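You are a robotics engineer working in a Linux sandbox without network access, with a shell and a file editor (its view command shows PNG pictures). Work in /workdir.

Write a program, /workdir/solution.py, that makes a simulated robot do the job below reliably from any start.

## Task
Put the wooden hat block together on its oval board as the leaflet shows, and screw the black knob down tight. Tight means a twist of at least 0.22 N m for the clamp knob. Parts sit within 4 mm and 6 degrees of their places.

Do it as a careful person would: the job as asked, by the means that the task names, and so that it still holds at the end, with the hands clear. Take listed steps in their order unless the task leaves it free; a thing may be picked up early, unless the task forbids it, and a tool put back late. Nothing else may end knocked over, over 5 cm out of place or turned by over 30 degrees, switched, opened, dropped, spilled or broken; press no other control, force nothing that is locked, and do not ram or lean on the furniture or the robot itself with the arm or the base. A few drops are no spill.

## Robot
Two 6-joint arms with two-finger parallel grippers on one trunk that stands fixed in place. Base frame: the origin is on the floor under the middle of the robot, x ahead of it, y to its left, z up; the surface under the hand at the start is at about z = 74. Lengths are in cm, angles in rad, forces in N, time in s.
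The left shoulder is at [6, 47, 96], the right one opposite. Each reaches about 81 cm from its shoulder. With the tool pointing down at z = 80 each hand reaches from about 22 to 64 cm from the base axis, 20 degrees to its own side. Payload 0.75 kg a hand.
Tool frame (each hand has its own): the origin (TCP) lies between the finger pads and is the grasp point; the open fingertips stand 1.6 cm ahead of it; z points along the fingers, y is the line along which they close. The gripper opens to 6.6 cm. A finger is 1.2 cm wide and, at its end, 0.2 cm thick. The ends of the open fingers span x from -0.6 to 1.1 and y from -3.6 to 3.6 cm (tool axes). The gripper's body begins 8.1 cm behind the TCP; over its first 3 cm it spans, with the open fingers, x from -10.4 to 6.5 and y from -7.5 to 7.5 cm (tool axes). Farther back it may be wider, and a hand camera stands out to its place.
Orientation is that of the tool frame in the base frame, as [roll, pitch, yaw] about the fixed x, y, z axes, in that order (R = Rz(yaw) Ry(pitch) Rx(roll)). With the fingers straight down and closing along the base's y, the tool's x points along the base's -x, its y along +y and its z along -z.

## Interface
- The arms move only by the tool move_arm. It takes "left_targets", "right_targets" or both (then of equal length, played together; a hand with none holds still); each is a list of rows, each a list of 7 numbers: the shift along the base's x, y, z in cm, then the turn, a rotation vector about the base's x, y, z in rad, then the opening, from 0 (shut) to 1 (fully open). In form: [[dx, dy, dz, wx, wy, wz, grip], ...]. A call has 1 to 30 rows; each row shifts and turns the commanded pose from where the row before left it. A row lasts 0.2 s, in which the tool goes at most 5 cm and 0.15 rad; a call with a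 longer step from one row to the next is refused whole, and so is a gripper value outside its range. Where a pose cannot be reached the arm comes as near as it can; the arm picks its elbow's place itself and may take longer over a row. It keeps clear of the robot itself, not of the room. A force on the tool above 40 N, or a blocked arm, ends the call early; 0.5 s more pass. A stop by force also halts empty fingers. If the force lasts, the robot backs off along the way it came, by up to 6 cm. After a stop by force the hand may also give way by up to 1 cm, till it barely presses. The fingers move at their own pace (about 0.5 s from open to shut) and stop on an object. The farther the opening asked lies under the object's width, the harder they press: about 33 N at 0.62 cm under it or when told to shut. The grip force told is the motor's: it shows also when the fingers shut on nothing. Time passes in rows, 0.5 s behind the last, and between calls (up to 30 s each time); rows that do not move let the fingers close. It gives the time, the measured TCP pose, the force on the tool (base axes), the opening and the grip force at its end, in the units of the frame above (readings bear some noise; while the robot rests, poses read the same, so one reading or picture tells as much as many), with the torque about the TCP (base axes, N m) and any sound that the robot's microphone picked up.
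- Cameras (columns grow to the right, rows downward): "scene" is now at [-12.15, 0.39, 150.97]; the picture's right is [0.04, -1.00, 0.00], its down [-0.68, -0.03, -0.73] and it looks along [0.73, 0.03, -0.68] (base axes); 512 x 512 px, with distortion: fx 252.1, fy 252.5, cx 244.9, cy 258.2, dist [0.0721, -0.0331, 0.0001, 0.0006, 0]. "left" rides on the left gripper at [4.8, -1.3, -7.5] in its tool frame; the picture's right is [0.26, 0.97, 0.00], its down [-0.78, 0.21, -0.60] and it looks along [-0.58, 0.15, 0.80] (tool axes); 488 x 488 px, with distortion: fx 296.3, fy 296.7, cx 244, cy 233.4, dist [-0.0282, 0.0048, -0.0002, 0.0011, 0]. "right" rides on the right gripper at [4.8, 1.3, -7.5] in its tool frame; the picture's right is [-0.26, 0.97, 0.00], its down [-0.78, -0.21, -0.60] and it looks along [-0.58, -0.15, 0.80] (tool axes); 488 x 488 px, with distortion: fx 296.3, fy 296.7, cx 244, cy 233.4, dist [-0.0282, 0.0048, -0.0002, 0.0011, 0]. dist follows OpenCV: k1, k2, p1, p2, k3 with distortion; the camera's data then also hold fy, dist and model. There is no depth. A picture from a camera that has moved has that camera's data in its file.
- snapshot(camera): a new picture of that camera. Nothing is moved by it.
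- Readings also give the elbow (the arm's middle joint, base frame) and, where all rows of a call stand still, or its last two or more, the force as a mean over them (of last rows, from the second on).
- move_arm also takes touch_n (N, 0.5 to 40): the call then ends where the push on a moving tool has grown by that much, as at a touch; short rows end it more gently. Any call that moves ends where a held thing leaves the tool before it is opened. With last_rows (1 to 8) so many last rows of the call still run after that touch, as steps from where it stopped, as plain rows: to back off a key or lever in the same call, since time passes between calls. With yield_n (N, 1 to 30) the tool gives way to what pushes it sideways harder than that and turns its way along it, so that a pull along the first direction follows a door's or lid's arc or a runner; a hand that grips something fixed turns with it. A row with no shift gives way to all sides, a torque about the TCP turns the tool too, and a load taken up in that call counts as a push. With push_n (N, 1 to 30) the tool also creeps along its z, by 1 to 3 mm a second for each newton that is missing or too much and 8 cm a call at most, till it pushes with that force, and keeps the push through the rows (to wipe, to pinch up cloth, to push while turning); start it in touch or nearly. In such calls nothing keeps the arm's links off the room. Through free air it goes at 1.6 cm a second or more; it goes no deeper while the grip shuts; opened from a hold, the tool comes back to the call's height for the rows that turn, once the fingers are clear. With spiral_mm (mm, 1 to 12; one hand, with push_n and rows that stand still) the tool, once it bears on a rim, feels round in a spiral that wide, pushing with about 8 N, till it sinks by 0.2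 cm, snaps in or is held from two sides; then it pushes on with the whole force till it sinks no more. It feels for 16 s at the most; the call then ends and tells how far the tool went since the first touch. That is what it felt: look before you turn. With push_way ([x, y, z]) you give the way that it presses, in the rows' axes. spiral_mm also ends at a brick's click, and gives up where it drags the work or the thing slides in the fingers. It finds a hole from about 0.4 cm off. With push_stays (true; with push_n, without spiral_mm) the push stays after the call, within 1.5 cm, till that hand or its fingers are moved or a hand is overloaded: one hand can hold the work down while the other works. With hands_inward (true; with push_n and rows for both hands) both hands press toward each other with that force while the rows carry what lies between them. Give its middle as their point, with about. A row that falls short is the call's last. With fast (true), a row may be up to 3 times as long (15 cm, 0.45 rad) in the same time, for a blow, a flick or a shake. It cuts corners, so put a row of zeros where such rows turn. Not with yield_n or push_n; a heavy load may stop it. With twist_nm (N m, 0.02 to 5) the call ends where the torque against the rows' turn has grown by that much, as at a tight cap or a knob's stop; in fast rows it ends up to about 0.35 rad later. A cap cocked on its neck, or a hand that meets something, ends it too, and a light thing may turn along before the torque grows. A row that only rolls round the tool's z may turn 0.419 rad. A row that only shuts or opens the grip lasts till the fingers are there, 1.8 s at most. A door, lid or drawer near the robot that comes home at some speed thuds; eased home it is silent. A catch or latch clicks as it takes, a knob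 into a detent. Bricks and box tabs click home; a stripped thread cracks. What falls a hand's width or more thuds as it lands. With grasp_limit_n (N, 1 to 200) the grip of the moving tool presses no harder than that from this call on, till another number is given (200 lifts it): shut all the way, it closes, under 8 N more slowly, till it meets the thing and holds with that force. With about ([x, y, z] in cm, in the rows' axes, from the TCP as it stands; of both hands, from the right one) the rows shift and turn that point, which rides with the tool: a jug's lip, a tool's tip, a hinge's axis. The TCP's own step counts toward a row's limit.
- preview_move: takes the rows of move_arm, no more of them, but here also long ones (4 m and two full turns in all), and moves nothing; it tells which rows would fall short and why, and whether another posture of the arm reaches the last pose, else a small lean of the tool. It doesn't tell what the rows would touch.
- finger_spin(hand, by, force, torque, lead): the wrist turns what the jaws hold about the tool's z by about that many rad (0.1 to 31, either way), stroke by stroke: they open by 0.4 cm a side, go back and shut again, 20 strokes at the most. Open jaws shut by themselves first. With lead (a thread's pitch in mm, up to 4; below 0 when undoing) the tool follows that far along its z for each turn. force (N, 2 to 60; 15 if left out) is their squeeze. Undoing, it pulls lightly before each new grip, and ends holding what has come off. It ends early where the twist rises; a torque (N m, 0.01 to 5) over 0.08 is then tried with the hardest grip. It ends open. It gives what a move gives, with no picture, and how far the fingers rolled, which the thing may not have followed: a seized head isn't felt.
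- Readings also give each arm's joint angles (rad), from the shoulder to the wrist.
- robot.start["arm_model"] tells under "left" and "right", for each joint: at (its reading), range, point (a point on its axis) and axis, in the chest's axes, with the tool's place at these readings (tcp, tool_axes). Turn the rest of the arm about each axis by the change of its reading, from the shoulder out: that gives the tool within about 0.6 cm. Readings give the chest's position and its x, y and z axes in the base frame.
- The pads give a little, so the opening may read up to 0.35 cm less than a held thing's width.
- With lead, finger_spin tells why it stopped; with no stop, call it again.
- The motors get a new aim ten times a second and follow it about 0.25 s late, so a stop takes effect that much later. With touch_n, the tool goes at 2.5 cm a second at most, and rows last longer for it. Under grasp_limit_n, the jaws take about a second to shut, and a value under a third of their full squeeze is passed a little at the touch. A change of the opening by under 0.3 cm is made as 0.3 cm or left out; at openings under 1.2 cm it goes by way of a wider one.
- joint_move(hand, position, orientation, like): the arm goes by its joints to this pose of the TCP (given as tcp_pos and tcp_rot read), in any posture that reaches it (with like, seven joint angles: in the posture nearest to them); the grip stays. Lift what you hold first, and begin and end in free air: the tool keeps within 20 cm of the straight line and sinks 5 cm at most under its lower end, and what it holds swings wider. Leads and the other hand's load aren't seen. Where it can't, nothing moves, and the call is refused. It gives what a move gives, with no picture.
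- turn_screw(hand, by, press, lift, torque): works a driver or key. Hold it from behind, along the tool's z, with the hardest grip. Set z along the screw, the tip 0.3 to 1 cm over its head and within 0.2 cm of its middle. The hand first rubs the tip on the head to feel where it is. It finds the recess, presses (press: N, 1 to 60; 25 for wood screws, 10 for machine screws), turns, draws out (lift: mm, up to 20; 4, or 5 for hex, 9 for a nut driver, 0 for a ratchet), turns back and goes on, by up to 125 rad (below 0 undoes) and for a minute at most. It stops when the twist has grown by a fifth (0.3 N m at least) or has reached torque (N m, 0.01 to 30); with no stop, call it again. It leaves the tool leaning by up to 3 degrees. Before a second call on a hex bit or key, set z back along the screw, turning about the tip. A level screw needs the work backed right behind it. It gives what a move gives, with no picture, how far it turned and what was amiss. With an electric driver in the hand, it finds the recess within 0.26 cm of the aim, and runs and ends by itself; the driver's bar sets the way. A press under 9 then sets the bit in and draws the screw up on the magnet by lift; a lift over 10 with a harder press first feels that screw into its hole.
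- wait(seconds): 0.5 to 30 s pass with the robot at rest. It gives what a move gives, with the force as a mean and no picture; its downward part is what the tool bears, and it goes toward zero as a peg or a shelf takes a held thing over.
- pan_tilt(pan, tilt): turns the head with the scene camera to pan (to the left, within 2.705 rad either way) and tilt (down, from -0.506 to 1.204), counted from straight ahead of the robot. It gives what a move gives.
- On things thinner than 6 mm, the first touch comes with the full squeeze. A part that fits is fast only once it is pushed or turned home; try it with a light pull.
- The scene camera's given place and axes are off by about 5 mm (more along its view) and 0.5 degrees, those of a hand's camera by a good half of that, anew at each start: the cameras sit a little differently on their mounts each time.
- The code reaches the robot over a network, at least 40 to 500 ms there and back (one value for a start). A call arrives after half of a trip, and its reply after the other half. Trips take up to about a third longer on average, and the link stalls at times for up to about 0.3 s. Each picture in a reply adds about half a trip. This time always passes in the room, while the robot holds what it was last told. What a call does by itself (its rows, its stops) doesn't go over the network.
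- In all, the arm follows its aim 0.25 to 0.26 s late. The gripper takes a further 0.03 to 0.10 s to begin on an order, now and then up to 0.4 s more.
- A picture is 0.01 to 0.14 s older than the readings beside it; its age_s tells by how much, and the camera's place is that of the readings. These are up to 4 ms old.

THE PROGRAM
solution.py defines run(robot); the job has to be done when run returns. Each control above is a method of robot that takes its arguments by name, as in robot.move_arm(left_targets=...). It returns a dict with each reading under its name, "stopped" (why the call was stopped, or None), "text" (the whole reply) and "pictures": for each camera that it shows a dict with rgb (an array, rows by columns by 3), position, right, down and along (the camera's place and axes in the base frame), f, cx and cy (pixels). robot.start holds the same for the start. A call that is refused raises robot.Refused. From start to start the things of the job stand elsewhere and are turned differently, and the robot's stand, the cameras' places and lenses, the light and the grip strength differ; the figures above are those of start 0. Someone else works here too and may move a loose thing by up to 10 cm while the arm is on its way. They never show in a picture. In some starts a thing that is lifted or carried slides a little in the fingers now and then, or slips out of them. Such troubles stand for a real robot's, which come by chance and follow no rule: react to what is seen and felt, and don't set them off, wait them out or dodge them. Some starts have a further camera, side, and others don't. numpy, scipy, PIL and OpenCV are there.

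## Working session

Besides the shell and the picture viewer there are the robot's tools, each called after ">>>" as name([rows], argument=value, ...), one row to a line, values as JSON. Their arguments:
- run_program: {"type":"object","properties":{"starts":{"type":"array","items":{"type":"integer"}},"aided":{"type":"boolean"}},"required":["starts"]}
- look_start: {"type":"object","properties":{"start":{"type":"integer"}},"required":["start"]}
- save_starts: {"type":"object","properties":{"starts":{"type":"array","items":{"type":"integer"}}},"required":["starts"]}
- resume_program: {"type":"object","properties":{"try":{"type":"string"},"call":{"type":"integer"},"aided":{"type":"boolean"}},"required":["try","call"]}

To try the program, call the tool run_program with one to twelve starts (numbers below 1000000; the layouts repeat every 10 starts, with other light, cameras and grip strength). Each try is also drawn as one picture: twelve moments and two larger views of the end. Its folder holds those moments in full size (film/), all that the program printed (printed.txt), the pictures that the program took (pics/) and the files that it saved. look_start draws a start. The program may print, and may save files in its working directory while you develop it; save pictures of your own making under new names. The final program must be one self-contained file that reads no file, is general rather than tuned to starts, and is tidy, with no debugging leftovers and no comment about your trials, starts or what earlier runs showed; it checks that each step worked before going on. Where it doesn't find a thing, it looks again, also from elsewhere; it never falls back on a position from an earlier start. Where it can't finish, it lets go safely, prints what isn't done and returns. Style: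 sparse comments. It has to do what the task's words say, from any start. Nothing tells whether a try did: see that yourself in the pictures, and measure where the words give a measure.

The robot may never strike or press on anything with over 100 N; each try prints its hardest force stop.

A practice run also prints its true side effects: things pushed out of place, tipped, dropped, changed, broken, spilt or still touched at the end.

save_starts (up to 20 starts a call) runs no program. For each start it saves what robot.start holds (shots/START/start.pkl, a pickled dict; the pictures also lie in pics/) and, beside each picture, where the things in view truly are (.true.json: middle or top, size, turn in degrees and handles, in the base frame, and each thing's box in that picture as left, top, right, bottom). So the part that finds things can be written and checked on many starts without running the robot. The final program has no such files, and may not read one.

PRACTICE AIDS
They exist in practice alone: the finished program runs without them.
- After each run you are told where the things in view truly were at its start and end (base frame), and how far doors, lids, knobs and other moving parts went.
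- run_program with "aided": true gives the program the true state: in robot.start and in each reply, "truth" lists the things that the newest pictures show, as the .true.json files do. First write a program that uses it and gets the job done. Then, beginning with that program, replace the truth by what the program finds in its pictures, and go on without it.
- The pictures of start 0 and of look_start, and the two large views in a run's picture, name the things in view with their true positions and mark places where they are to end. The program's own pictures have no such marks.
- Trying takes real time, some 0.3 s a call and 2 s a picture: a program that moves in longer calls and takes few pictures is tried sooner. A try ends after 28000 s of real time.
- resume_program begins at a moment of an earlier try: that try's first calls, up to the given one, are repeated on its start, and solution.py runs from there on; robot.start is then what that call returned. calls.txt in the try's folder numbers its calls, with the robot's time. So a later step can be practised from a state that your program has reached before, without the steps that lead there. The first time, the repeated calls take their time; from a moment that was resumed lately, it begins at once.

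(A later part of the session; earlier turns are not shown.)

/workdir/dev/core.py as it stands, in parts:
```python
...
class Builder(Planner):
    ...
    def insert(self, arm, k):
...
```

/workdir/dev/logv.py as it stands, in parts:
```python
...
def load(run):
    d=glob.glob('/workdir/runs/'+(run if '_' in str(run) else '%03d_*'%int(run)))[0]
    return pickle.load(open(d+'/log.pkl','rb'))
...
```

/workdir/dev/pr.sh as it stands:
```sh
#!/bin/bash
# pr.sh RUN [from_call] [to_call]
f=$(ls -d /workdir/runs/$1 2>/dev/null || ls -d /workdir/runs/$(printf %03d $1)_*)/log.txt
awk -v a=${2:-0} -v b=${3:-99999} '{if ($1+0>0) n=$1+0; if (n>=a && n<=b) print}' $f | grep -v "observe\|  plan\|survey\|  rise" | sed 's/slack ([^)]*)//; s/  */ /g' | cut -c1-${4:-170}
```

```bash
cd /workdir/runs; for s in 0 3 8 9 11 15 16 17; do echo "== $s"; grep -h "DROPPED\|left the fingers\|SPOT" 031_start$s/log.txt | sed "s/\['work[^]]*\]//; s/\['_main[^]]*\]//; s/  */ /g; s/TROUBLE ('the //; s/left the fingers',)/LEFT/" | cut -c1-190; done
```

```text
== 0
 46 125.9 DROPPED long 1 15 18 (45.1 0.3 79.2 -10)
 47 127.7 long brim piece LEFT [('long 1', '(45.0 0.4 79.2 -10)', 0.0)]
 59 168.1 SPOT long 1 True core [43.9 -0.5 77.9] tilt 18 yaw -11 T[31.6, 38.8, 75.1] tilt 0 yaw -90.0 T[43.6, -0.6, 77.9] tilt 19 yaw -11.0
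 145 361.8 DROPPED short 2 18 27 (38.4 -16.1 75.8 73)
 146 364.1 short brim piece LEFT [('short 2', '(38.4 -15.9 75.7 73)', 0.0)]
 150 373.5 SPOT short 2 True core [ 38.6 -17.5 75.1] tilt 0 yaw 96 T[43.1, 38.8, 75.1] tilt 0 yaw -174.0 T[38.5, -16.8, 75.1] tilt 0 yaw 96.0
 277 641.7 DROPPED side 1 12 30 (59.6 23.8 80.8 -154)
 278 643.7 crown side piece LEFT [('side 1', '(59.6 23.8 80.7 -154)', 0.0)]
 283 658.5 SPOT side 1 True core [62.1 33.9 77.2] tilt 93 yaw -99 T[61.8, 34.1, 76.5] tilt 93 yaw -100.0 T[40.5, -9.8, 78.6] tilt 0 yaw -30.0
 305 708.1 DROPPED side 2 14 20 (46.6 4.5 86.9 -10)
 306 710.0 crown side piece LEFT [('side 2', '(46.6 4.4 86.8 -10)', 0.0)]
== 3
 151 327.9 DROPPED short 1 10 16 (50.7 21.0 79.8 113)
 152 329.6 short brim piece LEFT [('short 1', '(50.8 20.9 79.8 113)', 0.0)]
 156 338.0 SPOT short 1 True core [47.6 25. 77.3] tilt 47 yaw 115 T[47.8, 24.5, 77.4] tilt 48 yaw 115.0 T[53.4, -1.8, 76.9] tilt 0 yaw -91.0
 381 785.0 DROPPED end 2 10 19 (58.2 31.3 78.2 -55)
 382 786.8 crown end piece LEFT [('end 2', '(58.1 31.5 78.2 -55)', 0.0)]
 386 795.9 SPOT end 2 True core [63.4 28.7 78.2] tilt 0 yaw -69 T[63.8, 27.6, 78.2] tilt 0 yaw -70.0 T[53.7, -17.8, 78.2] tilt 0 yaw -90.0
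 464 945.2 DROPPED end 1 10 19 (39.1 13.5 84.1 70)
 465 947.0 crown end piece LEFT [('end 1', '(39.1 13.4 84.3 70)', 0.0)]
 469 956.6 SPOT end 1 True core [34.6 -0.5 76.8] tilt 90 yaw -51 T[53.8, 2.3, 80.0] tilt 0 yaw -90.0 T[34.6, -1.0, 76.7] tilt 90 yaw -175.0
 514 1046.2 DROPPED end 1 14 34 (34.8 19.4 77.1 -156)
 515 1047.8 crown end piece LEFT [('end 1', '(34.9 19.5 77.1 -157)', 0.0)]
 519 1058.1 SPOT end 1 True core [34.8 18.9 78.2] tilt 0 yaw -153 T[53.8, 2.3, 80.0] tilt 0 yaw -90.0 T[34.8, 18.2, 78.2] tilt 0 yaw -154.0
 563 1148.1 centre block LEFT [('centre 1', '(50.0 -31.9 76.3 -146)', 0.0)]
 568 1156.4 SPOT centre 1 True core [ 50.8 -34.4 78.2] tilt 0 yaw 26 T[50.5, -35.0, 78.2] tilt 0 yaw -155.0
 586 1193.8 DROPPED centre 1 14 23 (43.7 -16.9 75.8 107)
 587 1195.5 centre block LEFT [('centre 1', '(43.9 -16.7 75.8 108)', 0.0)]
 591 1206.5 SPOT centre 1 True core [ 43.4 -19.4 76.4] tilt 90 yaw -127 T[43.2, -20.1, 76.4] tilt 90 yaw -128.0
== 8
 144 305.8 DROPPED short 2 15 24 (42.8 21.9 88.5 88)
 145 307.6 short brim piece LEFT [('short 2', '(42.8 21.9 88.4 88)', 0.0)]
 149 316.1 SPOT short 2 False core [42.5 12.2 76.9] tilt 15 yaw 54 T[42.3, 4.4, 76.9] tilt 0 yaw -91.0 T[41.7, 9.3, 80.2] tilt 90 yaw 117.0
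 152 326.6 SPOT short 2 False core [42.5 12.2 76.9] tilt 15 yaw 54 T[42.3, 4.4, 76.9] tilt 0 yaw -91.0 T[41.7, 9.3, 80.2] tilt 90 yaw 117.0
 159 340.3 SPOT short 2 False T[42.3, 4.4, 76.9] tilt 0 yaw -91.0 T[41.7, 9.3, 80.2] tilt 90 yaw 117.0
 161 344.2 SPOT short 2 False T[42.3, 4.4, 76.9] tilt 0 yaw -91.0 T[41.7, 9.3, 80.2] tilt 90 yaw 117.0
 163 348.6 SPOT short 2 False T[42.3, 4.4, 76.9] tilt 0 yaw -91.0 T[41.7, 9.3, 80.2] tilt 90 yaw 117.0
 165 352.7 SPOT short 2 False T[42.3, 4.4, 76.9] tilt 0 yaw -91.0 T[41.7, 9.3, 80.2] tilt 90 yaw 117.0
 167 356.9 SPOT short 2 False T[42.3, 4.4, 76.9] tilt 0 yaw -91.0 T[41.7, 9.3, 80.2] tilt 90 yaw 117.0
 169 361.8 SPOT short 2 False T[42.3, 4.4, 76.9] tilt 0 yaw -91.0 T[41.7, 9.3, 80.2] tilt 90 yaw 117.0
 171 365.4 SPOT short 2 False T[42.3, 4.4, 76.9] tilt 0 yaw -91.0 T[41.7, 9.3, 80.2] tilt 90 yaw 117.0
 173 370.2 SPOT short 2 False T[42.3, 4.4, 76.9] tilt 0 yaw -91.0 T[41.7, 9.3, 80.2] tilt 90 yaw 117.0
 175 374.1 SPOT short 2 False T[42.3, 4.4, 76.9] tilt 0 yaw -91.0 T[41.7, 9.3, 80.2] tilt 90 yaw 117.0
 177 378.7 SPOT short 2 False T[42.3, 4.4, 76.9] tilt 0 yaw -91.0 T[41.7, 9.3, 80.2] tilt 90 yaw 117.0
 179 383.9 SPOT short 2 False T[42.3, 4.4, 76.9] tilt 0 yaw -91.0 T[41.7, 9.3, 80.2] tilt 90 yaw 117.0
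 181 387.5 SPOT short 2 False T[42.3, 4.4, 76.9] tilt 0 yaw -91.0 T[41.7, 9.3, 80.2] tilt 90 yaw 117.0
 184 393.9 SPOT short 2 False T[42.3, 4.4, 76.9] tilt 0 yaw -91.0 T[41.7, 9.3, 80.2] tilt 90 yaw 117.0
 186 397.5 SPOT short 2 False T[42.3, 4.4, 76.9] tilt 0 yaw -91.0 T[41.7, 9.3, 80.2] tilt 90 yaw 117.0
 189 406.5 SPOT short 2 False T[42.3, 4.4, 76.9] tilt 0 yaw -91.0 T[41.7, 9.3, 80.2] tilt 90 yaw 117.0
 192 414.8 SPOT short 2 False T[42.3, 4.4, 76.9] tilt 0 yaw -91.0 T[41.7, 9.3, 80.2] tilt 90 yaw 117.0
 194 418.6 SPOT short 2 False T[42.3, 4.4, 76.9] tilt 0 yaw -91.0 T[41.7, 9.3, 80.2] tilt 90 yaw 117.0
 196 422.1 SPOT short 2 False T[42.3, 4.4, 76.9] tilt 0 yaw -91.0 T[41.7, 9.3, 80.2] tilt 90 yaw 117.0
 198 426.1 SPOT short 2 False T[42.3, 4.4, 76.9] tilt 0 yaw -91.0 T[41.7, 9.3, 80.2] tilt 90 yaw 117.0
 206 442.4 SPOT short 2 False core [41.8 11.4 77.2] tilt 15 yaw -144 T[42.3, 4.4, 76.9] tilt 0 yaw -91.0 T[41.7, 9.3, 80.2] tilt 90 yaw 117.0
 209 452.2 SPOT short 2 False core [41.8 11.4 77.2] tilt 15 yaw -144 T[42.3, 4.4, 76.9] tilt 0 yaw -91.0 T[41.7, 9.3, 80.2] tilt 90 yaw 117.0
 216 465.6 SPOT short 2 False T[42.3, 4.4, 76.9] tilt 0 yaw -91.0 T[41.7, 9.3, 80.2] tilt 90 yaw 117.0
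 218 468.9 SPOT short 2 False T[42.3, 4.4, 76.9] tilt 0 yaw -91.0 T[41.7, 9.3, 80.2] tilt 90 yaw 117.0
 220 472.6 SPOT short 2 False T[42.3, 4.4, 76.9] tilt 0 yaw -91.0 T[41.7, 9.3, 80.2] tilt 90 yaw 117.0
 222 476.6 SPOT short 2 False T[42.3, 4.4, 76.9] tilt 0 yaw -91.0 T[41.7, 9.3, 80.2] tilt 90 yaw 117.0
 224 479.9 SPOT short 2 True core [42.9 26.7 77.1] tilt 11 yaw 79 T[42.3, 4.4, 76.9] tilt 0 yaw -91.0 T[41.7, 9.3, 80.2] tilt 90 yaw 117.0
 232 495.6 SPOT short 2 False core [42.5 11.7 76.9] tilt 15 yaw 54 T[42.3, 4.4, 76.9] tilt 0 yaw -91.0 T[41.7, 9.3, 80.2] tilt 90 yaw 117.0
 235 505.2 SPOT short 2 False core [42.5 11.7 76.9] tilt 15 yaw 54 T[42.3, 4.4, 76.9] tilt 0 yaw -91.0 T[41.7, 9.3, 80.2] tilt 90 yaw 117.0
 242 518.8 SPOT short 2 False T[42.3, 4.4, 76.9] tilt 0 yaw -91.0 T[41.7, 9.3, 80.2] tilt 90 yaw 117.0
 244 521.7 SPOT short 2 False T[42.3, 4.4, 76.9] tilt 0 yaw -91.0 T[41.7, 9.3, 80.2] tilt 90 yaw 117.0
 246 525.3 SPOT short 2 False T[42.3, 4.4, 76.9] tilt 0 yaw -91.0 T[41.7, 9.3, 80.2] tilt 90 yaw 117.0
 248 528.9 SPOT short 2 False T[42.3, 4.4, 76.9] tilt 0 yaw -91.0 T[41.7, 9.3, 80.2] tilt 90 yaw 117.0
 250 532.0 SPOT short 2 False T[42.3, 4.4, 76.9] tilt 0 yaw -91.0 T[41.7, 9.3, 80.2] tilt 90 yaw 117.0
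 252 536.6 SPOT short 2 False T[42.3, 4.4, 76.9] tilt 0 yaw -91.0 T[41.7, 9.3, 80.2] tilt 90 yaw 117.0
 254 541.5 SPOT short 2 False T[42.3, 4.4, 76.9] tilt 0 yaw -91.0 T[41.7, 9.3, 80.2] tilt 90 yaw 117.0
 256 544.8 SPOT short 2 False T[42.3, 4.4, 76.9] tilt 0 yaw -91.0 T[41.7, 9.3, 80.2] tilt 90 yaw 117.0
 258 550.0 SPOT short 2 False T[42.3, 4.4, 76.9] tilt 0 yaw -91.0 T[41.7, 9.3, 80.2] tilt 90 yaw 117.0
 260 553.9 SPOT short 2 False T[42.3, 4.4, 76.9] tilt 0 yaw -91.0 T[41.7, 9.3, 80.2] tilt 90 yaw 117.0
 262 557.4 SPOT short 2 False T[42.3, 4.4, 76.9] tilt 0 yaw -91.0 T[41.7, 9.3, 80.2] tilt 90 yaw 117.0
 264 563.3 SPOT short 2 True core [75.3 14.3 86.5] tilt 46 yaw -172 T[42.3, 4.4, 76.9] tilt 0 yaw -91.0 T[41.7, 9.3, 80.2] tilt 90 yaw 117.0
== 9
 50 129.4 DROPPED long 2 15 22 (36.7 6.8 86.7 -95)
 51 131.6 long brim piece LEFT [('long 2', '(36.8 7.0 86.7 -95)', 0.0)]
 55 142.7 SPOT long 2 True core [38.5 4.8 78.1] tilt 11 yaw -92 T[44.9, 60.0, 75.1] tilt 0 yaw 167.0 T[37.9, 4.7, 78.0] tilt 10 yaw -92.0
 748 1612.8 DROPPED centre 1 12 16 (40.4 15.6 89.3 76)
 749 1614.8 centre block LEFT [('centre 1', '(40.5 15.6 89.3 76)', 0.0)]
 753 1623.6 SPOT centre 1 False core [35.7 18. 83.4] tilt 109 yaw -171 T[28.3, 5.0, 2.4] tilt 90 yaw -74.0
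 756 1634.5 SPOT centre 1 False core [35.7 18. 83.4] tilt 109 yaw -171 T[28.3, 5.0, 2.4] tilt 90 yaw -74.0
 763 1649.6 SPOT centre 1 False 
 765 1653.2 SPOT centre 1 False T[28.3, 5.0, 2.4] tilt 90 yaw -74.0
 767 1657.1 SPOT centre 1 False 
 769 1661.8 SPOT centre 1 False 
 771 1665.7 SPOT centre 1 False 
 773 1671.3 SPOT centre 1 False T[28.3, 5.0, 2.4] tilt 90 yaw -74.0
 775 1675.6 SPOT centre 1 False 
 777 1680.0 SPOT centre 1 False 
 779 1684.4 SPOT centre 1 False 
 781 1689.3 SPOT centre 1 False 
 783 1693.5 SPOT centre 1 False 
 785 1699.6 SPOT centre 1 True core [53.5 38.9 80. ] tilt 8 yaw 92 
 789 1708.6 SPOT bar 1 False core [53.5 45.1 78.5] tilt 52 yaw 15 T[53.6, 42.8, 75.0] tilt 0 yaw -88.0
 797 1730.8 SPOT bar 1 False T[53.6, 42.8, 75.0] tilt 0 yaw -88.0
 799 1734.1 SPOT bar 1 False T[53.6, 42.8, 75.0] tilt 0 yaw -88.0
 801 1737.9 SPOT bar 1 False T[53.6, 42.8, 75.0] tilt 0 yaw -88.0
 803 1742.0 SPOT bar 1 True core [51.6 45.4 78.2] tilt 47 yaw 45 T[53.6, 42.8, 75.0] tilt 0 yaw -88.0
 818 1781.7 SPOT centre 1 False core [46.9 39.1 83.9] tilt 58 yaw 58 
 826 1804.0 SPOT centre 1 False 
 828 1807.8 SPOT centre 1 False 
 830 1812.3 SPOT centre 1 True core [72.7 56.1 81.3] tilt 84 yaw 18 
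 845 1855.8 SPOT centre 1 False core [76. 73.1 78.2] tilt 90 yaw -2 
 853 1880.6 SPOT centre 1 False 
 855 1884.4 SPOT centre 1 False 
 857 1888.4 SPOT centre 1 False 
 859 1892.7 SPOT centre 1 False 
 861 1896.8 SPOT centre 1 False 
 863 1901.2 SPOT centre 1 True core [76.6 26.5 81.6] tilt 92 yaw 0 
 884 1970.2 SPOT centre 1 False 
 886 1974.1 SPOT centre 1 False 
 888 1978.3 SPOT centre 1 True core [51.7 39.5 80.4] tilt 139 yaw 38 
== 11
 151 311.0 DROPPED side 2 18 24 (49.8 -15.2 86.9 73)
 152 312.6 crown side piece LEFT [('side 2', '(49.9 -15.2 86.8 73)', 0.0)]
 157 323.1 SPOT side 2 True core [ 72.3 -27.3 78.6] tilt 0 yaw 7 T[60.8, 36.3, 78.6] tilt 0 yaw -85.0 T[72.3, -27.7, 78.6] tilt 0 yaw 7.0
 242 487.5 DROPPED end 2 13 37 (61.2 27.8 78.5 -25)
 243 489.1 crown end piece LEFT [('end 2', '(61.2 27.8 78.3 -25)', 0.0)]
 247 501.2 SPOT end 2 True core [67.2 29. 76.5] tilt 90 yaw -41 T[67.4, 29.0, 76.4] tilt 90 yaw -41.0 T[57.5, -21.4, 78.2] tilt 0 yaw -68.0
 269 546.4 DROPPED end 1 10 14 (44.8 -6.9 87.0 -90)
 270 548.2 crown end piece LEFT [('end 1', '(44.8 -6.9 87.0 -90)', 0.0)]
 281 576.1 SPOT end 1 True core [ 58.8 -26.5 76.4] tilt 90 yaw 56 T[67.4, 29.0, 76.4] tilt 90 yaw -41.0 T[58.7, -26.4, 76.4] tilt 90 yaw 56.0
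 296 605.5 DROPPED centre 1 20 22 (46.6 -25.1 76.3 -90)
 297 607.0 centre block LEFT [('centre 1', '(46.6 -25.1 76.3 -90)', 0.0)]
 301 614.7 SPOT centre 1 True core [ 46.3 -29.6 78.2] tilt 0 yaw 107 T[45.9, -29.4, 78.2] tilt 0 yaw 106.0
 327 663.6 DROPPED end 1 24 30 (55.4 -25.7 76.3 177)
 328 665.2 crown end piece LEFT [('end 1', '(55.5 -25.7 76.4 177)', 0.0)]
 332 676.9 SPOT end 1 True core [ 53.5 -24.8 78.2] tilt 0 yaw -170 T[67.4, 29.0, 76.4] tilt 90 yaw -41.0 T[53.1, -24.7, 78.2] tilt 0 yaw -171.0
== 15
 86 205.2 DROPPED long 1 10 29 (37.1 -15.9 78.1 20)
 87 207.1 long brim piece LEFT [('long 1', '(37.1 -15.8 78.1 20)', 0.0)]
 91 216.2 SPOT long 1 True core [ 35.6 -18.8 75.1] tilt 0 yaw 40 T[58.4, 6.6, 76.9] tilt 0 yaw 92.0 T[35.8, -19.1, 75.1] tilt 0 yaw 40.0
 359 765.3 DROPPED end 2 19 34 (58.8 29.6 77.6 171)
 360 767.2 crown end piece LEFT [('end 2', '(58.8 29.6 77.3 170)', 0.0)]
 364 776.8 SPOT end 2 True core [64.9 35.2 76.6] tilt 89 yaw -171 T[50.2, -0.3, 80.0] tilt 0 yaw -87.0 T[64.7, 35.2, 76.7] tilt 90 yaw -176.0
== 16
 43 109.4 DROPPED long 2 22 36 (46.7 20.0 85.5 44)
 44 111.1 long brim piece LEFT [('long 2', '(46.7 19.9 85.6 44)', 0.0)]
 48 120.3 SPOT long 2 True core [45.5 25.5 77. ] tilt 1 yaw 26 T[45.7, 24.5, 77.0] tilt 1 yaw 26.0 T[31.0, -24.6, 75.1] tilt 0 yaw -98.0
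 52 130.7 SPOT knob 1 False core [45.6 27.3 77.8] tilt 72 yaw -150 T[51.6, 28.7, 75.0] tilt 1 yaw -142.0
 55 141.2 SPOT knob 1 False core [45.6 27.3 77.8] tilt 72 yaw -150 T[51.6, 28.7, 75.0] tilt 1 yaw -142.0
 62 157.8 SPOT knob 1 False T[51.6, 28.7, 75.0] tilt 1 yaw -142.0
 64 161.5 SPOT knob 1 False T[51.6, 28.7, 75.0] tilt 1 yaw -142.0
 66 166.6 SPOT knob 1 False T[51.6, 28.7, 75.0] tilt 1 yaw -142.0
 68 170.8 SPOT knob 1 False 
 70 175.3 SPOT knob 1 False 
 72 180.2 SPOT knob 1 False 
 74 185.2 SPOT knob 1 False T[51.6, 28.7, 75.0] tilt 1 yaw -142.0
 76 190.2 SPOT knob 1 False 
 78 196.0 SPOT knob 1 False 
 80 201.8 SPOT knob 1 False 
 82 206.9 SPOT knob 1 False 
 84 212.9 SPOT knob 1 False 
 86 217.8 SPOT knob 1 False 
 89 225.6 SPOT knob 1 False 
 91 229.4 SPOT knob 1 True core [ 72.7 -19. 85.2] tilt 26 yaw 104 
 177 423.3 DROPPED short 2 22 35 (36.8 -13.6 78.0 -162)
 178 425.2 short brim piece LEFT [('short 2', '(36.9 -13.4 78.3 -161)', 0.0)]
 182 434.3 SPOT short 2 True core [ 38. -15.7 75.1] tilt 0 yaw -179 T[39.3, 32.7, 75.1] tilt 0 yaw -177.0 T[37.9, -15.8, 75.1] tilt 0 yaw -179.0
 314 686.8 DROPPED side 1 14 39 (45.8 28.2 77.7 -2)
 315 688.6 crown side piece LEFT [('side 1', '(45.8 28.1 77.7 -2)', 0.0)]
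 319 697.7 SPOT side 1 True core [44.9 29.6 77.2] tilt 92 yaw -4 T[44.4, 29.4, 76.5] tilt 93 yaw -4.0 T[31.7, -13.5, 78.6] tilt 0 yaw 90.0
== 17
 42 116.8 DROPPED long 2 12 22 (41.0 7.1 78.9 -164)
 43 118.9 long brim piece LEFT [('long 2', '(41.1 7.0 78.9 -164)', 0.0)]
 48 136.5 SPOT long 2 True core [36.1 10.8 75.1] tilt 0 yaw -148 T[35.9, 11.5, 75.1] tilt 0 yaw -148.0 T[31.6, -31.3, 75.1] tilt 0 yaw -90.0
 153 393.1 DROPPED short 2 11 22 (51.2 -23.0 82.4 0)
 154 395.0 short brim piece LEFT [('short 2', '(51.3 -23.0 82.4 0)', 0.0)]
 158 404.4 SPOT short 2 True core [ 51.4 -30.2 75.1] tilt 0 yaw -2 T[39.5, 25.3, 75.1] tilt 0 yaw -179.0 T[51.4, -30.0, 75.1] tilt 0 yaw -2.0
 221 551.2 DROPPED short 2 21 37 (31.9 -20.0 82.1 107)
 222 553.3 short brim piece LEFT [('short 2', '(31.9 -19.8 82.1 108)', 0.0)]
 226 561.9 SPOT short 2 True core [ 31.7 -25.5 75.1] tilt 0 yaw 103 T[58.5, -4.1, 76.9] tilt 0 yaw -4.0 T[31.9, -25.0, 75.1] tilt 0 yaw 103.0
 272 663.2 DROPPED side 2 12 31 (40.6 35.6 78.7 -160)
 273 665.3 crown side piece LEFT [('side 2', '(40.5 35.6 78.6 -160)', 0.0)]
 277 673.9 SPOT side 2 True core [47.2 34.9 78.6] tilt 0 yaw -148 T[46.1, 36.4, 78.6] tilt 0 yaw -149.0 T[68.3, -31.0, 78.6] tilt 0 yaw 177.0
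 295 722.4 DROPPED side 2 19 24 (33.1 16.6 76.3 106)
 296 724.5 crown side piece LEFT [('side 2', '(33.2 16.6 76.3 106)', 0.0)]
 300 736.1 SPOT side 2 True core [31.6 18.1 78.6] tilt 0 yaw 125 T[33.2, 19.7, 78.6] tilt 0 yaw 125.0 T[68.3, -31.0, 78.6] tilt 0 yaw 177.0
 340 830.8 DROPPED side 1 12 28 (54.2 -8.5 88.9 177)
 341 832.9 crown side piece LEFT [('side 1', '(54.2 -8.5 88.9 176)', 0.0)]
 346 851.0 SPOT side 1 True core [ 54.5 -23.1 76.4] tilt 90 yaw 177 T[32.0, 13.4, 78.6] tilt 0 yaw 90.0 T[54.5, -23.1, 76.6] tilt 90 yaw 177.0
```

```bash
cd /workdir/dev; grep -n "PICK\|GAUGE\|AUDIT\|TROUBLE\|PUSH" ../runs/031_start9/log.txt | sed "s/\['[^]]*\]//; s/  */ /g" | cut -d: -f2- | cut -c1-150 | sed -n 1,60p
```

```text
 14 39.5 TROUBLE ("the left hand's camera does not see the board",) []
 43 114.5 PICK long 2 1 1.37 right at [ 0. -1.5 1.1] lean 15 (35.9 -20.9 74.0 -97) 
 51 131.6 TROUBLE ('the long brim piece left the fingers',) [('long 2', '(36.8 7.0 86.7 -95)', 0.0)]
 59 153.9 AUDIT (None,) set() 
 66 170.0 PICK long 2 1 0.61 left at [ 1.2 -1.5 1. ] lean -5 (38.5 4.7 77.0 -92) 
 85 206.2 GAUGE long 2 True (0.03 0.02 0.01 | -0.0 0.0 0.3) T(0.06 -0.05 0.00 | tilt 0 yaw 0) board:0.99/50 long2:0.97/167
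 93 226.4 PICK long 1 0 0.45 left at [ 0. -1.5 1. ] lean 10 (45.1 60.1 74.0 167) 
 118 276.6 GAUGE long 1 True (0.06 -0.05 -0.01 | -0.0 -0.0 -0.0) T(-0.03 -0.16 0.00 | tilt 0 yaw 0) board:0.98/117 long1:0.98/209
 125 293.4 PICK short 2 1 0.07 right at [1. 0. 1.] lean 5 (50.1 -28.7 74.0 167) 
 162 369.3 GAUGE short 2 True (-0.07 -0.01 0.01 | -0.0 -0.0 -0.2) T(-0.01 0.03 0.00 | tilt 0 yaw 0) board:0.98/69 long2:1.00/56 long1:1.00/11 short2:0
 170 389.7 PICK short 1 0 0.01 left at [1. 0. 1.] lean 0 (44.1 40.8 74.0 179) 
 190 428.2 GAUGE short 1 True (0.04 -0.07 0.00 | -0.0 -0.0 0.0) T(-0.01 -0.07 0.00 | tilt 0 yaw 0) board:1.00/42 long1:1.00/21 short1:0.99/165
 197 444.4 PICK side 1 1 3.24 right at [1. 0.1 6.1] lean -30 (68.8 -27.0 74.0 -160) 
 232 509.3 GAUGE side 1 True (-0.21 -0.05 0.00 | -0.0 0.0 0.0) T(-0.05 0.03 0.00 | tilt 0 yaw 0) board:0.93/15 long2:0.99/50 long1:0.97/56 short1:0.98
 239 528.6 PICK side 2 0 2.18 left at [1. 0.1 6.1] lean 30 (63.9 49.5 74.0 -104) 
 266 576.8 GAUGE side 2 True (0.09 -0.17 -0.01 | 0.0 -0.0 0.5) T(0.06 -0.16 0.00 | tilt 0 yaw 0) board:0.90/56 long1:0.88/101 short2:1.00/18 short1:1.
 273 596.9 PICK end 1 1 8.17 right at [-0. 0. 6.3] lean -40 (65.9 -5.3 74.0 -58) 
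 303 652.0 GAUGE end 1 True (-0.39 0.02 -0.00 | -0.0 -0.0 -0.1) T(-0.40 -0.07 0.00 | tilt 0 yaw 0) board:0.77/27 short2:1.00/37 side1:0.86/48 side2:1.
 305 657.9 GAUGE end 1 True (-0.39 0.03 -0.00 | 0.0 -0.0 0.4) T(-0.40 -0.07 0.00 | tilt 0 yaw 0) board:0.91/48 long2:0.90/47 long1:0.92/39 short2:1.00
 308 670.2 GAUGE end 1 True (-0.38 -0.02 0.00 | -0.0 -0.0 0.9) T(-0.40 -0.07 0.00 | tilt 0 yaw 0) board:1.00/64 long2:0.90/47 long1:0.89/56 short1:1.0
 308 670.2 AUDIT ('end 1',) {'end 1'} long2(0.02 -0.03 0.00 | 0.0 0.0 0.1) long1(0.01 -0.08 -0.01 | -0.0 -0.0 0.0) short2(-0.02 0.02 -0.00 | -0.0 -0.0
 316 697.0 PICK end 2 0 6.34 left at [-0.3 0. 7.3] lean 20 (70.0 32.5 74.0 10) 
 344 744.5 GAUGE end 2 True (-0.29 -0.01 1.52 | -0.5 0.9 0.9) T(-0.59 -0.18 0.00 | tilt 0 yaw 1) end2:0.78/108
 346 748.1 GAUGE end 2 True (-0.53 -0.08 -0.00 | 0.0 -0.0 1.1) T(-0.59 -0.18 0.00 | tilt 0 yaw 1) board:1.00/60 long2:0.92/44 long1:0.84/60 short2:1.0
 350 761.8 GAUGE end 2 True (-0.53 -0.12 0.00 | -0.0 -0.0 1.3) T(-0.59 -0.18 0.00 | tilt 0 yaw 1) board:0.94/77 long2:0.85/51 long1:0.90/48 short2:0.9
 350 761.8 AUDIT ('end 2',) {'end 2', 'end 1'} long2(-0.01 -0.05 -0.00 | -0.0 0.0 0.2) long1(0.03 -0.09 -0.02 | -0.0 -0.0 -0.0) short2(-0.02 0.02 -0.0
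 357 779.2 PICK centre 1 0 6.66 right at [0. 0. 7.2] lean 40 (49.9 -9.2 74.0 81) 
 464 998.1 TROUBLE ('the centre block does not go in',) [('centre 1', '(42.9 11.1 88.5 85)', 4.77)]
 480 1037.2 AUDIT (None,) {'end 2'} long2(0.04 -0.05 -0.00 | -0.0 0.0 0.0) long1(-0.03 -0.09 -0.02 | -0.0 -0.0 -0.0) short2(0.05 0.01 0.03 | -0.0 -0.1
 488 1060.9 PICK centre 1 0 5.20 left at [0. 0. 7.2] lean 30 (41.3 -10.2 74.0 150) 
 553 1184.0 TROUBLE ('the centre block does not go in',) [('centre 1', '(43.3 10.7 88.9 86)', 4.77)]
 568 1223.1 AUDIT (None,) {'end 2'} long2(0.01 -0.06 -0.00 | -0.0 0.0 0.2) long1(0.01 -0.11 -0.02 | -0.0 -0.0 0.0) short2(0.00 0.02 0.03 | -0.0 -0.1 0
 575 1238.5 PICK centre 1 0 3.20 left at [0. 0. 7.2] lean 0 (40.7 31.3 74.0 0) 
 633 1358.6 TROUBLE ('the centre block does not go in',) [('centre 1', '(43.3 10.6 88.7 86)', 4.77)]
 648 1395.8 AUDIT (None,) {'end 2'} long2(0.03 -0.04 0.00 | 0.0 0.0 -0.0) long1(-0.01 -0.12 -0.02 | -0.0 -0.0 0.1) short2(0.01 0.03 0.03 | -0.0 -0.1 0
 655 1410.9 PICK centre 1 0 3.22 left at [0. 0. 7.2] lean 0 (43.5 31.1 74.0 -0) 
 720 1546.1 TROUBLE ('the centre block does not go in',) [('centre 1', '(43.4 10.6 88.8 86)', 4.77)]
 734 1581.4 AUDIT (None,) {'end 2'} long2(0.03 -0.04 0.00 | -0.0 0.0 -0.0) long1(-0.01 -0.10 -0.02 | -0.0 -0.0 0.2) short2(0.01 0.01 0.02 | -0.0 -0.1 
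 741 1596.6 PICK centre 1 0 3.21 left at [0. 0. 7.2] lean 0 (43.9 31.2 74.0 0) 
 749 1614.8 TROUBLE ('the centre block left the fingers',) [('centre 1', '(40.5 15.6 89.3 76)', 0.0)]
 758 1638.5 GAUGE centre 1 False T(-6.75 14.07 -75.80 | tilt 90 yaw 21) centre1:0.38/63
 758 1638.5 GAUGE centre 1 False T(6.75 -14.07 -75.80 | tilt 90 yaw 21) centre1:0.43/64
 761 1647.3 GAUGE centre 1 False T? centre1:0.14/69
 761 1647.3 GAUGE centre 1 False T? centre1:0.13/68
 791 1713.6 GAUGE bar 1 False T(33.11 -7.84 -10.20 | tilt 0 yaw 7) bar1:0.13/145
 791 1713.6 GAUGE bar 1 False T(-33.11 7.84 -10.20 | tilt 0 yaw 7) bar1:0.12/145
 794 1722.7 GAUGE bar 1 False T(33.11 -7.84 -10.20 | tilt 0 yaw 7) bar1:0.15/111
 794 1722.7 GAUGE bar 1 False T(-33.11 7.84 -10.20 | tilt 0 yaw 7) bar1:0.13/109
 810 1759.7 AUDIT (None,) {'end 2'} long2(0.03 -0.03 0.00 | 0.0 0.0 0.1) long1(-0.01 -0.09 -0.02 | -0.0 -0.0 0.1) short2(-0.00 0.02 0.03 | -0.0 -0.1 0
 814 1771.7 TROUBLE ('the centre block is not where it was',) []
 820 1786.6 GAUGE centre 1 False T? centre1:0.21/65
 820 1786.6 GAUGE centre 1 False T? centre1:0.21/66
 823 1795.7 GAUGE centre 1 False T? centre1:0.16/61
 823 1795.7 GAUGE centre 1 False T? centre1:0.19/61
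 837 1830.9 AUDIT (None,) {'end 2'} long2(0.04 -0.04 0.00 | 0.0 0.0 0.1) long1(-0.01 -0.09 -0.02 | -0.0 -0.0 0.1) short2(-0.01 0.03 0.02 | -0.0 -0.1 0
 841 1844.8 TROUBLE ('the centre block is not where it was',) []
 847 1862.5 GAUGE centre 1 False T? centre1:0.17/70
 847 1862.5 GAUGE centre 1 False T? centre1:0.20/69
 850 1871.6 GAUGE centre 1 False T? centre1:0.13/62
 850 1871.6 GAUGE centre 1 False T? centre1:0.14/61
```

```bash
cd /workdir/dev; ./pr.sh 031_start9 285 303 140; echo; ./pr.sh 031_start9 330 344 140; for r in ../runs/029_* ../runs/030_* ../runs/031_*; do echo "$(basename $r) $(grep "PICK end\|GAUGE end" $r/log.txt | grep -v "stop\|aside" | sed 's/.*PICK end . . *\([0-9.]*\) \([lr]\)[a-z]* at *\(\[[^]]*\]\) lean \([-0-9]*\).*/\2\3 \4:/; s/.*GAUGE.*T(\([^|]*\)|.*/(\1)/; s/.*GAUGE.*//; s/  */ /g' | uniq | tr '\n' ' ')"; done | cut -c1-260
```

```text
 287 617.5 held end 1 w 5.11 in hand (-0.01 -0.02 0.00 | 0.2 -0.1 -0.0) 2 miss (-0.09 -3.21 11.60 | -0.2 0.6 0.2)
 290 628.3 settle 2 (0.03 0.09 0.11 | 0.5 0.0 -0.0) lag [ 1. -13. -29. -5. 9. -5.]
 291 628.3 held end 1 w 5.11 in hand (-0.00 -0.00 0.01 | 0.0 0.1 -0.0) 1 miss (-0.42 0.08 10.39 | -0.2 0.5 0.3)
 293 635.6 settle 2 (-0.05 0.00 0.20 | 0.5 0.1 -0.2) lag [ -0. -10. -35. -5. 15. -7.]
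 294 635.6 held end 1 w 5.11 in hand (-0.00 0.00 0.00 | -0.0 -0.0 0.0) 1 miss (-0.26 0.00 10.49 | -0.2 0.4 0.1)
 295 638.9 glide (-0.06 0.05 0.01 | 0.1 0.1 -0.3) F [-1.2, -0.5, 1.7]
 296 638.9 held end 1 w 5.11 in hand (-0.01 0.01 0.00 | -0.0 -0.1 0.1) 3 miss (-0.31 0.08 7.96 | 0.1 0.1 -0.1)
 297 642.7 glide (0.02 0.18 0.31 | 0.3 -0.2 -0.2) F [0.6, 1.6, 1.7]
 298 644.5 glide (-0.07 0.19 0.23 | 0.1 0.2 0.2) F [0.2, 1.7, 1.5]
 299 646.2 glide (-0.04 0.16 0.22 | 0.1 -0.0 0.1) F [-0.3, 1.6, 2.0]
 300 646.2 held end 1 w 5.11 in hand (-0.01 0.00 0.01 | 0.0 -0.0 0.1) 2 miss (-0.38 -0.01 2.35 | 0.2 0.3 0.1)
 301 649.8 grip 6.60 -> 6.59 0.1
 302 652.0 glide (-0.06 -0.10 -0.25 | -0.6 0.3 0.1) F [1.4, 0.8, -3.6]
 303 652.0 GAUGE end 1 True (-0.39 0.02 -0.00 | -0.0 -0.0 -0.1) T(-0.40 -0.07 0.00 | tilt 0 yaw 0) board:0.77/27 short2:1.00/37 side1:0.86/4

 331 724.1 settle 3 (0.14 0.11 0.00 | -0.1 -0.2 -0.0) lag [ -2. -23. -14. 0. 6. 0.]
 332 724.1 held end 2 w 4.74 in hand (-0.01 0.00 -0.00 | 0.0 -0.1 -0.0) 8 miss (-0.06 -0.21 10.31 | -0.2 0.3 0.4)
 334 731.3 settle 2 (0.03 0.00 0.10 | -0.1 0.2 -0.1) lag [ 1. -21. -11. 2. 4. 2.]
 335 731.3 held end 2 w 4.74 in hand (0.01 -0.02 0.01 | 0.1 0.1 0.1) 8 miss (-0.20 -0.06 10.38 | 0.2 -0.0 0.1)
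 336 734.4 glide (0.05 0.03 0.17 | 0.2 0.0 -0.1) F [0.1, -0.8, 2.1]
 337 734.4 held end 2 w 4.74 in hand (0.01 -0.00 -0.00 | 0.0 0.1 0.0) 8 miss (-0.12 -0.11 8.17 | 0.1 -0.2 0.1)
 338 736.7 glide (0.07 0.07 0.14 | 0.2 0.1 -0.1) F [0.7, -0.6, 1.8]
 339 738.4 glide (0.14 -0.04 0.14 | 0.2 0.1 0.0) F [1.7, -1.6, 0.4]
 340 740.2 glide (0.14 -0.08 0.09 | 0.2 0.2 0.1) F [-0.2, -1.0, 2.5]
 341 740.2 held end 2 w 4.74 in hand (0.01 0.01 -0.01 | -0.1 0.1 -0.2) 7 miss (-0.22 -0.21 2.31 | -0.1 -0.4 0.4)
 342 742.3 grip 6.30 -> 6.33 0.1
 343 744.5 glide (0.01 0.21 -0.17 | 0.1 0.2 0.3) F [0.5, -1.6, -2.9]
 344 744.5 GAUGE end 2 True (-0.29 -0.01 1.52 | -0.5 0.9 0.9) T(-0.59 -0.18 0.00 | tilt 0 yaw 1) end2:0.78/108
029_start1 l[-0. 0. 6.3] 20: (0.07 -0.10 0.00 ) r[-0. 0. 6.3] -10: (0.17 0.10 0.00 ) 
029_start2 l[-0. 0. 6.3] 15: (0.07 -0.25 0.00 ) l[-0. 0. 6.3] 0: (0.08 -0.05 0.00 ) 
029_start4 l[-0. 0. 6.3] 0: (0.07 0.10 0.00 ) r[-0. 0. 6.3] 20: (-0.03 0.20 0.00 ) 
029_start5 l[-0. 0. 6.3] -35: (-0.12 0.28 0.00 ) l[-0. 0. 6.3] 5: (0.08 0.07 0.00 ) 
029_start6 l[-0. 0. 6.3] -30: (-0.53 0.20 0.00 ) l[-0. 0. 6.3] 0: (0.17 0.02 0.00 ) 
029_start7 r[-0. 0. 6.3] 40: (-0.61 -0.19 0.00 ) l[-0. 0. 6.3] -30: (-0.01 -0.26 0.00 ) 
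030_start0 l[-0. 0. 6.3] 20: (0.02 -0.27 0.00 ) l[-0. 0. 6.3] 20: (-0.02 -0.07 0.00 ) 
030_start11 
030_start15 
030_start16 
030_start17 
030_start3 
030_start8 
030_start9 
031_start0 
031_start11 r[-0. 0. 6.3] -5: (19.87 13.20 -1.80 ) r[-0. 0. 6.3] 20: (0.17 0.20 0.00 ) 
031_start15 l[-0. 1.2 6.3] 35: (0.09 0.37 0.00 ) l[-0. 0. 6.3] 20: 
031_start16 
031_start17 
031_start3 l[-0. 0. 6.3] 30: (0.07 0.32 0.00 ) l[-0. 0. 6.3] -25: l[-0. 0. 6.3] 10: l[-0. 0. 6.3] 20: (0.07 -0.08 0.00 ) 
031_start8 
031_start9 r[-0. 0. 6.3] -40: (-0.40 -0.07 0.00 ) l[-0.3 0. 7.3] 20: (-0.59 -0.18 0.00 ) 
```

```bash
cd /workdir/dev; grep -n "PICK\|TROUBLE\|NOTE" ../runs/031_start16/log.txt | sed "s/  */ /g" | cut -d: -f2- | cut -c1-210 | sed -n 8,32p; grep "does not reach" ../runs/031_start3/log.txt | cut -c1-250; grep NOTE ../runs/031_start11/log.txt | cut -c1-200
```

```text
 224 525.6 PICK short 1 0 0.01 left at [1. 0. 1.] lean 0 (39.4 32.9 74.0 -178) 
 251 580.7 PICK side 2 1 2.85 right at [0. 0.1 6.1] lean 35 (67.8 -24.9 74.0 -104) 
 259 593.5 NOTE move_arm stopped in row 2 (right hand): the force on the tool passed its limit at 40 N (the readings are from []
 260 595.0 NOTE move_arm stopped in row 2 (right hand): the force on the tool passed its limit at 40 N (the readings are from []
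 261 596.5 NOTE move_arm stopped in row 2 (right hand): the force on the tool passed its limit at 40 N (the readings are from []
 262 598.0 NOTE move_arm stopped in row 2 (right hand): the force on the tool passed its limit at 40 N (the readings are from []
 262 598.0 TROUBLE ('the right arm is held up on its way',) ['run', 'run', 'work', 'advance', 'step', 'insert', 'travel'] [('side 2', '(66.1 -24.8 74.0 -103)', 5.03)]
 264 600.1 NOTE move_arm stopped in row 1 (right hand): the force on the tool passed its limit at 40 N (the readings are from []
 265 601.4 NOTE move_arm stopped in row 2 (right hand): the force on the tool passed its limit at 40 N (the readings are from []
 267 603.8 NOTE move_arm stopped in row 2 (right hand): the force on the tool passed its limit at 40 N (the readings are from []
 269 606.2 NOTE move_arm stopped in row 2 (right hand): the force on the tool passed its limit at 40 N (the readings are from []
 270 608.2 NOTE move_arm stopped in row 2 (right hand): the force on the tool passed its limit at 40 N (the readings are from []
 271 609.6 NOTE move_arm stopped in row 2 (right hand): the force on the tool passed its limit at 40 N (the readings are from []
 272 611.1 NOTE move_arm stopped in row 2 (right hand): the force on the tool passed its limit at 40 N (the readings are from []
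 274 613.6 NOTE move_arm stopped in row 2 (right hand): the force on the tool passed its limit at 40 N (the readings are from []
 274 613.6 TROUBLE ('the right arm is held up on its way',) ['run', 'run', 'work', 'recover', 'put_aside', 'set_down', 'travel'] [('side 2', '(63.5 -24.8 74.4 -103)', 5.03)]
 305 670.2 PICK side 1 0 2.51 left at [1. 0.1 6.1] lean 25 (59.6 46.4 74.0 -98) 
 315 688.6 TROUBLE ('the crown side piece left the fingers',) ['work', 'advance', 'step', 'insert', 'travel', '_dplay', 'play'] [('side 1', '(45.8 28.1 77.7 -2)', 0.0)]
 330 723.3 PICK side 2 1 2.11 right at [1. 0.1 6.1] lean 30 (31.7 -13.4 74.0 90) 
 363 787.1 TROUBLE ('no crown side piece is within reach',) ['<module>', 'run', 'run', 'work', 'advance', 'step', 'choose'] []
 368 797.3 TROUBLE ('no crown side piece is within reach',) ['<module>', 'run', 'run', 'work', 'advance', 'step', 'choose'] []
 373 807.3 TROUBLE ('no crown side piece is within reach',) ['<module>', 'run', 'run', 'work', 'advance', 'step', 'choose'] []
 378 817.3 TROUBLE ('no crown side piece is within reach',) ['<module>', 'run', 'run', 'work', 'advance', 'step', 'choose'] []
 383 827.6 TROUBLE ('no crown side piece is within reach',) ['<module>', 'run', 'run', 'work', 'advance', 'step', 'choose'] []
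 388 837.8 TROUBLE ('no crown side piece is within reach',) ['<module>', 'run', 'run', 'work', 'advance', 'step', 'choose'] []
 232  483.1 TROUBLE ('the left arm does not reach',) ['work', 'advance', 'step', 'insert', 'enter', 'line_up', 'settle'] [('short 1', '(53.4 20.3 78.9 89)', 4.65)]
 150  308.6 NOTE move_arm stopped in row 2 (right hand): the force on the tool passed its limit at 40 N (the readings are from []
```

```bash
cd /workdir/dev; awk '$1>=250 && $1<=292' ../runs/031_start16/log.txt | grep -v "NOTE\|observe" | sed 's/slack ([^)]*)//; s/  */ /g' | cut -c1-150; cat > /tmp/t2.py <<'E'
import sys; sys.path.insert(0,'/workdir/dev')
from logv import *
L=load(sys.argv[1]); h=sys.argv[2]
for n in range(int(sys.argv[3]),int(sys.argv[4])):
    c,k,r=L['log'][n]
    if c!='move_arm': continue
    rows=np.array(k[h+'_targets']); print(n,len(rows),rows[:,:3].sum(0).round(1),'r0',rows[0,:3].round(1),r[h+'_tcp_pos'],'F',r[h+'_force'],np.round(r[h+'_joint angles'],2)[[1,3,5]],(r['stopped'] or '')[11:16])
E
python /tmp/t2.py 031_start16 right 254 282;  awk '$1>=226 && $1<=233' ../runs/031_start3/log.txt | grep -v "NOTE\|observe" | sed 's/slack ([^)]*)//; s/  */ /g' | cut -c1-150
```

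```text
 250 580.7 settle 1 (-0.03 -0.08 -0.35 | -0.5 0.5 0.3) lag [ 0. -34. 14. 7. -13. -8.]
 251 580.7 PICK side 2 1 2.85 right at [0. 0.1 6.1] lean 35 (67.8 -24.9 74.0 -104) 
 252 584.8 glide (0.09 0.17 0.19 | 0.1 -0.3 0.4) F [-1.1, -0.7, 1.8]
 253 586.3 grip 0.00 -> 5.04 28.4
 255 589.1 glide (-0.30 -0.02 -1.23 | -0.5 1.4 0.1) F [4.5, 0.7, -7.6]
 256 590.4 glide (-0.24 -0.05 -1.20 | -0.5 1.0 -0.2) F [30.5, 4.8, -9.7]
 257 591.7 glide (-0.05 0.07 -0.62 | -0.2 0.5 0.1) F [31.0, 4.6, -9.4]
 257 591.7 rise (-0.05 0.07 -0.62 | -0.2 0.5 0.1) lag [ -2. -60. 20. 17. -18. -18.]
 258 591.7 held side 2 w 5.04 in hand (0.05 0.00 0.09 | -0.4 -0.7 0.3) 0 miss 
 262 598.0 TROUBLE ('the right arm is held up on its way',) ['run', 'run', 'work', 'advance', 'step', 'insert', 'travel'] [('side 2', '(66.1 -24.8 74.
 264 600.1 glide (1.37 0.28 -14.91 | 0.0 0.5 0.3) F [-7.1, -0.9, -1.8]
 265 601.4 glide (1.14 0.29 -14.98 | 0.1 0.7 0.5) F [-7.2, -0.8, -0.8]
 267 603.8 glide (0.91 0.25 -14.73 | 0.1 1.5 0.7) F [-13.6, -2.3, -1.6]
 269 606.2 glide (0.41 0.18 -14.84 | 0.2 2.9 0.7) F [-1.0, 0.7, -2.8]
 269 606.2 rise (0.00 0.00 0.00 | 0.0 0.0 0.0) lag [ -2. -60. 20. 17. -18. -18.]
 274 613.6 TROUBLE ('the right arm is held up on its way',) ['run', 'run', 'work', 'recover', 'put_aside', 'set_down', 'travel'] [('side 2', '(63.5 -2
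 276 616.3 glide (0.67 0.15 2.00 | 0.8 -2.9 -0.1) F [13.3, 3.2, -6.5]
 276 616.3 rise (0.67 0.15 2.01 | 0.8 -2.9 -0.1) lag [ -2. -60. 20. 17. -18. -18.]
 288 631.1 held side 2 w 5.03 in hand (-0.04 0.09 -0.07 | -1.0 0.1 -0.5) 3 miss 
 290 638.1 settle 2 (-0.05 -0.05 0.47 | 0.2 0.4 0.3) lag [ 9. -23. 41. -8. -60. 38.]
 291 639.8 glide (-0.07 -0.02 0.33 | 0.1 0.3 0.0) F [-1.1, 0.3, 7.7]
 292 641.4 grip 6.60 -> 6.60 0.0
254 3 [0.2 0.2 3. ] r0 [0.1 0.2 1.2] [67.55, -26.18, 81.94] F [18.5, 3.9, -7.1] [1.13 0.62 1.18] 
255 4 [-0.  -0.   1.3] r0 [-0.  -0.   0.5] [67.38, -26.13, 82.81] F [4.5, 0.7, -7.6] [1.13 0.6  1.21] 
256 3 [ 0.2 -0.   1. ] r0 [ 0.2 -0.   1. ] [67.45, -26.17, 82.85] F [30.5, 4.8, -9.7] [1.12 0.6  1.2 ] 
257 3 [0.1 0.  0.6] r0 [0.1 0.  0.6] [67.62, -26.05, 83.44] F [31.0, 4.6, -9.4] [1.12 0.59 1.21] 
259 2 [-0.5 -0.1  0.8] r0 [-0.3 -0.   0.1] [66.83, -26.17, 81.89] F [-6.5, -1.7, -1.0] [1.12 0.63 1.2 ] row 2
260 2 [0.4 0.1 5.1] r0 [0.7 0.1 4.4] [66.65, -26.11, 81.6] F [4.4, 0.2, 0.5] [1.12 0.65 1.2 ] row 2
261 2 [0.5 0.1 4.9] r0 [0.7 0.1 4.4] [66.58, -26.11, 81.58] F [-9.3, 0.7, -1.3] [1.12 0.65 1.2 ] row 2
262 2 [0.5 0.1 4.8] r0 [0.7 0.1 4.3] [66.33, -26.17, 81.59] F [-15.6, -2.3, -1.0] [1.11 0.68 1.19] row 2
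263 2 [0.5 0.1 5. ] r0 [0.7 0.1 4.3] [66.22, -26.16, 81.7] F [33.9, 5.4, -14.4] [1.1  0.68 1.2 ] 
264 2 [-0.2 -0.   1.3] r0 [-0.1 -0.   0.7] [66.14, -26.14, 81.65] F [-7.1, -0.9, -1.8] [1.11 0.68 1.2 ] row 1
265 2 [0.5 0.1 5. ] r0 [0.7 0.1 4.3] [65.92, -26.13, 81.58] F [-7.2, -0.8, -0.8] [1.1 0.7 1.2] row 2
266 2 [0.6 0.1 5. ] r0 [0.7 0.1 4.3] [65.9, -26.12, 82.16] F [20.0, 3.0, -13.1] [1.1  0.69 1.21] 
267 2 [-0.2 -0.   1.4] r0 [-0.1 -0.   0.7] [65.69, -26.16, 81.83] F [-13.6, -2.3, -1.6] [1.1  0.7  1.22] row 2
268 2 [0.6 0.1 4.9] r0 [0.7 0.1 4.3] [65.79, -26.13, 82.37] F [32.5, 5.2, -12.6] [1.09 0.69 1.22] 
269 2 [-0.2 -0.   1.3] r0 [-0.1 -0.   0.7] [65.19, -26.23, 81.72] F [-1.0, 0.7, -2.8] [1.09 0.71 1.23] row 2
270 2 [0.2 0.1 5.5] r0 [0.6 0.1 4.4] [64.99, -26.28, 81.66] F [-14.5, -2.3, -2.0] [1.09 0.72 1.23] row 2
271 2 [0.3 0.1 5. ] r0 [0.6 0.1 4.3] [64.78, -26.25, 81.64] F [-13.8, -1.8, -1.3] [1.07 0.76 1.22] row 2
272 2 [0.4 0.1 5. ] r0 [0.6 0.1 4.3] [64.65, -26.28, 81.64] F [-3.0, 0.1, -1.8] [1.06 0.78 1.21] row 2
273 2 [0.6 0.1 4.7] r0 [0.7 0.1 4.2] [64.44, -26.32, 82.08] F [29.8, 5.1, -13.4] [1.04 0.8  1.21] 
274 2 [-0.2 -0.   1.1] r0 [-0.1 -0.   0.6] [64.26, -26.34, 81.93] F [-4.6, -0.1, -1.9] [1.05 0.8  1.21] row 2
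275 2 [0.8 0.1 5.1] r0 [0.8 0.1 4.4] [64.8, -26.21, 84.8] F [6.0, 0.8, -6.5] [1.   0.79 1.22] 
276 3 [-0.1 -0.   1. ] r0 [-0.1 -0.   0.7] [64.87, -26.2, 86.01] F [13.3, 3.2, -6.5] [0.98 0.79 1.23] 
277 2 [-2.2 -0.5 -0.4] r0 [-0.8 -0.2 -0.3] [62.75, -26.7, 85.93] F [15.8, 2.0, -6.3] [0.97 0.82 1.32] 
278 2 [-2.9 -0.  -0.3] r0 [-1.4 -0.1 -0.1] [60.08, -27.01, 85.89] F [16.5, 2.6, -6.2] [0.96 0.84 1.44] 
279 2 [-2.8 -0.1 -0.3] r0 [-1.4 -0.  -0.1] [57.24, -26.96, 85.92] F [16.4, 2.2, -5.7] [0.94 0.87 1.54] 
280 2 [-2.7 -0.  -0.3] r0 [-1.4 -0.  -0.1] [54.49, -26.77, 86.01] F [15.9, 3.5, -4.7] [0.93 0.89 1.63] 
281 2 [-2.7  0.2 -0.3] r0 [-1.3  0.1 -0.1] [51.89, -26.64, 85.71] F [12.6, 2.8, -6.6] [0.92 0.92 1.7 ] 
 227 478.0 settle 2 (0.05 -0.02 0.24 | -0.3 -0.2 -0.1) lag [ -2. -3. -52. -3. 29. -3.]
 228 478.0 held short 1 w 4.65 in hand (-0.00 0.00 0.00 | -0.0 -0.0 -0.0) 0 miss (-0.08 -0.08 3.54 | -0.2 0.2 -0.1)
 229 481.0 glide (0.16 -0.06 0.89 | -0.5 -0.4 -0.6) F [-12.6, 7.2, 9.1]
 230 481.0 held short 1 w 4.65 in hand (-0.07 -0.00 -0.02 | 0.0 -2.9 0.1) 0 miss (-0.12 -0.28 1.90 | -3.3 0.6 -0.8)
 231 483.1 glide (-0.23 0.18 -0.53 | 0.5 0.9 -0.1) F [4.8, -2.1, -4.1]
 231 483.1 rise (-0.23 0.18 -0.53 | 0.5 0.9 -0.1) lag [ -2. -3. -52. -3. 29. -3.]
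 232 483.1 held short 1 w 4.65 in hand (-0.01 0.00 0.00 | -0.1 -0.3 0.0) 0 miss (0.13 0.06 3.15 | -2.6 0.1 -0.9)
 232 483.1 TROUBLE ('the left arm does not reach',) ['work', 'advance', 'step', 'insert', 'enter', 'line_up', 'settle'] [('short 1', '(53.4 20.3 78.9 
 233 484.9 glide (-0.20 0.16 -0.41 | 0.4 0.7 -0.1) F [-0.1, 0.3, -3.7]
 233 484.9 rise (-0.20 0.16 -0.41 | 0.4 0.7 -0.1) lag [ -2. -3. -52. -3. 29. -3.]
```

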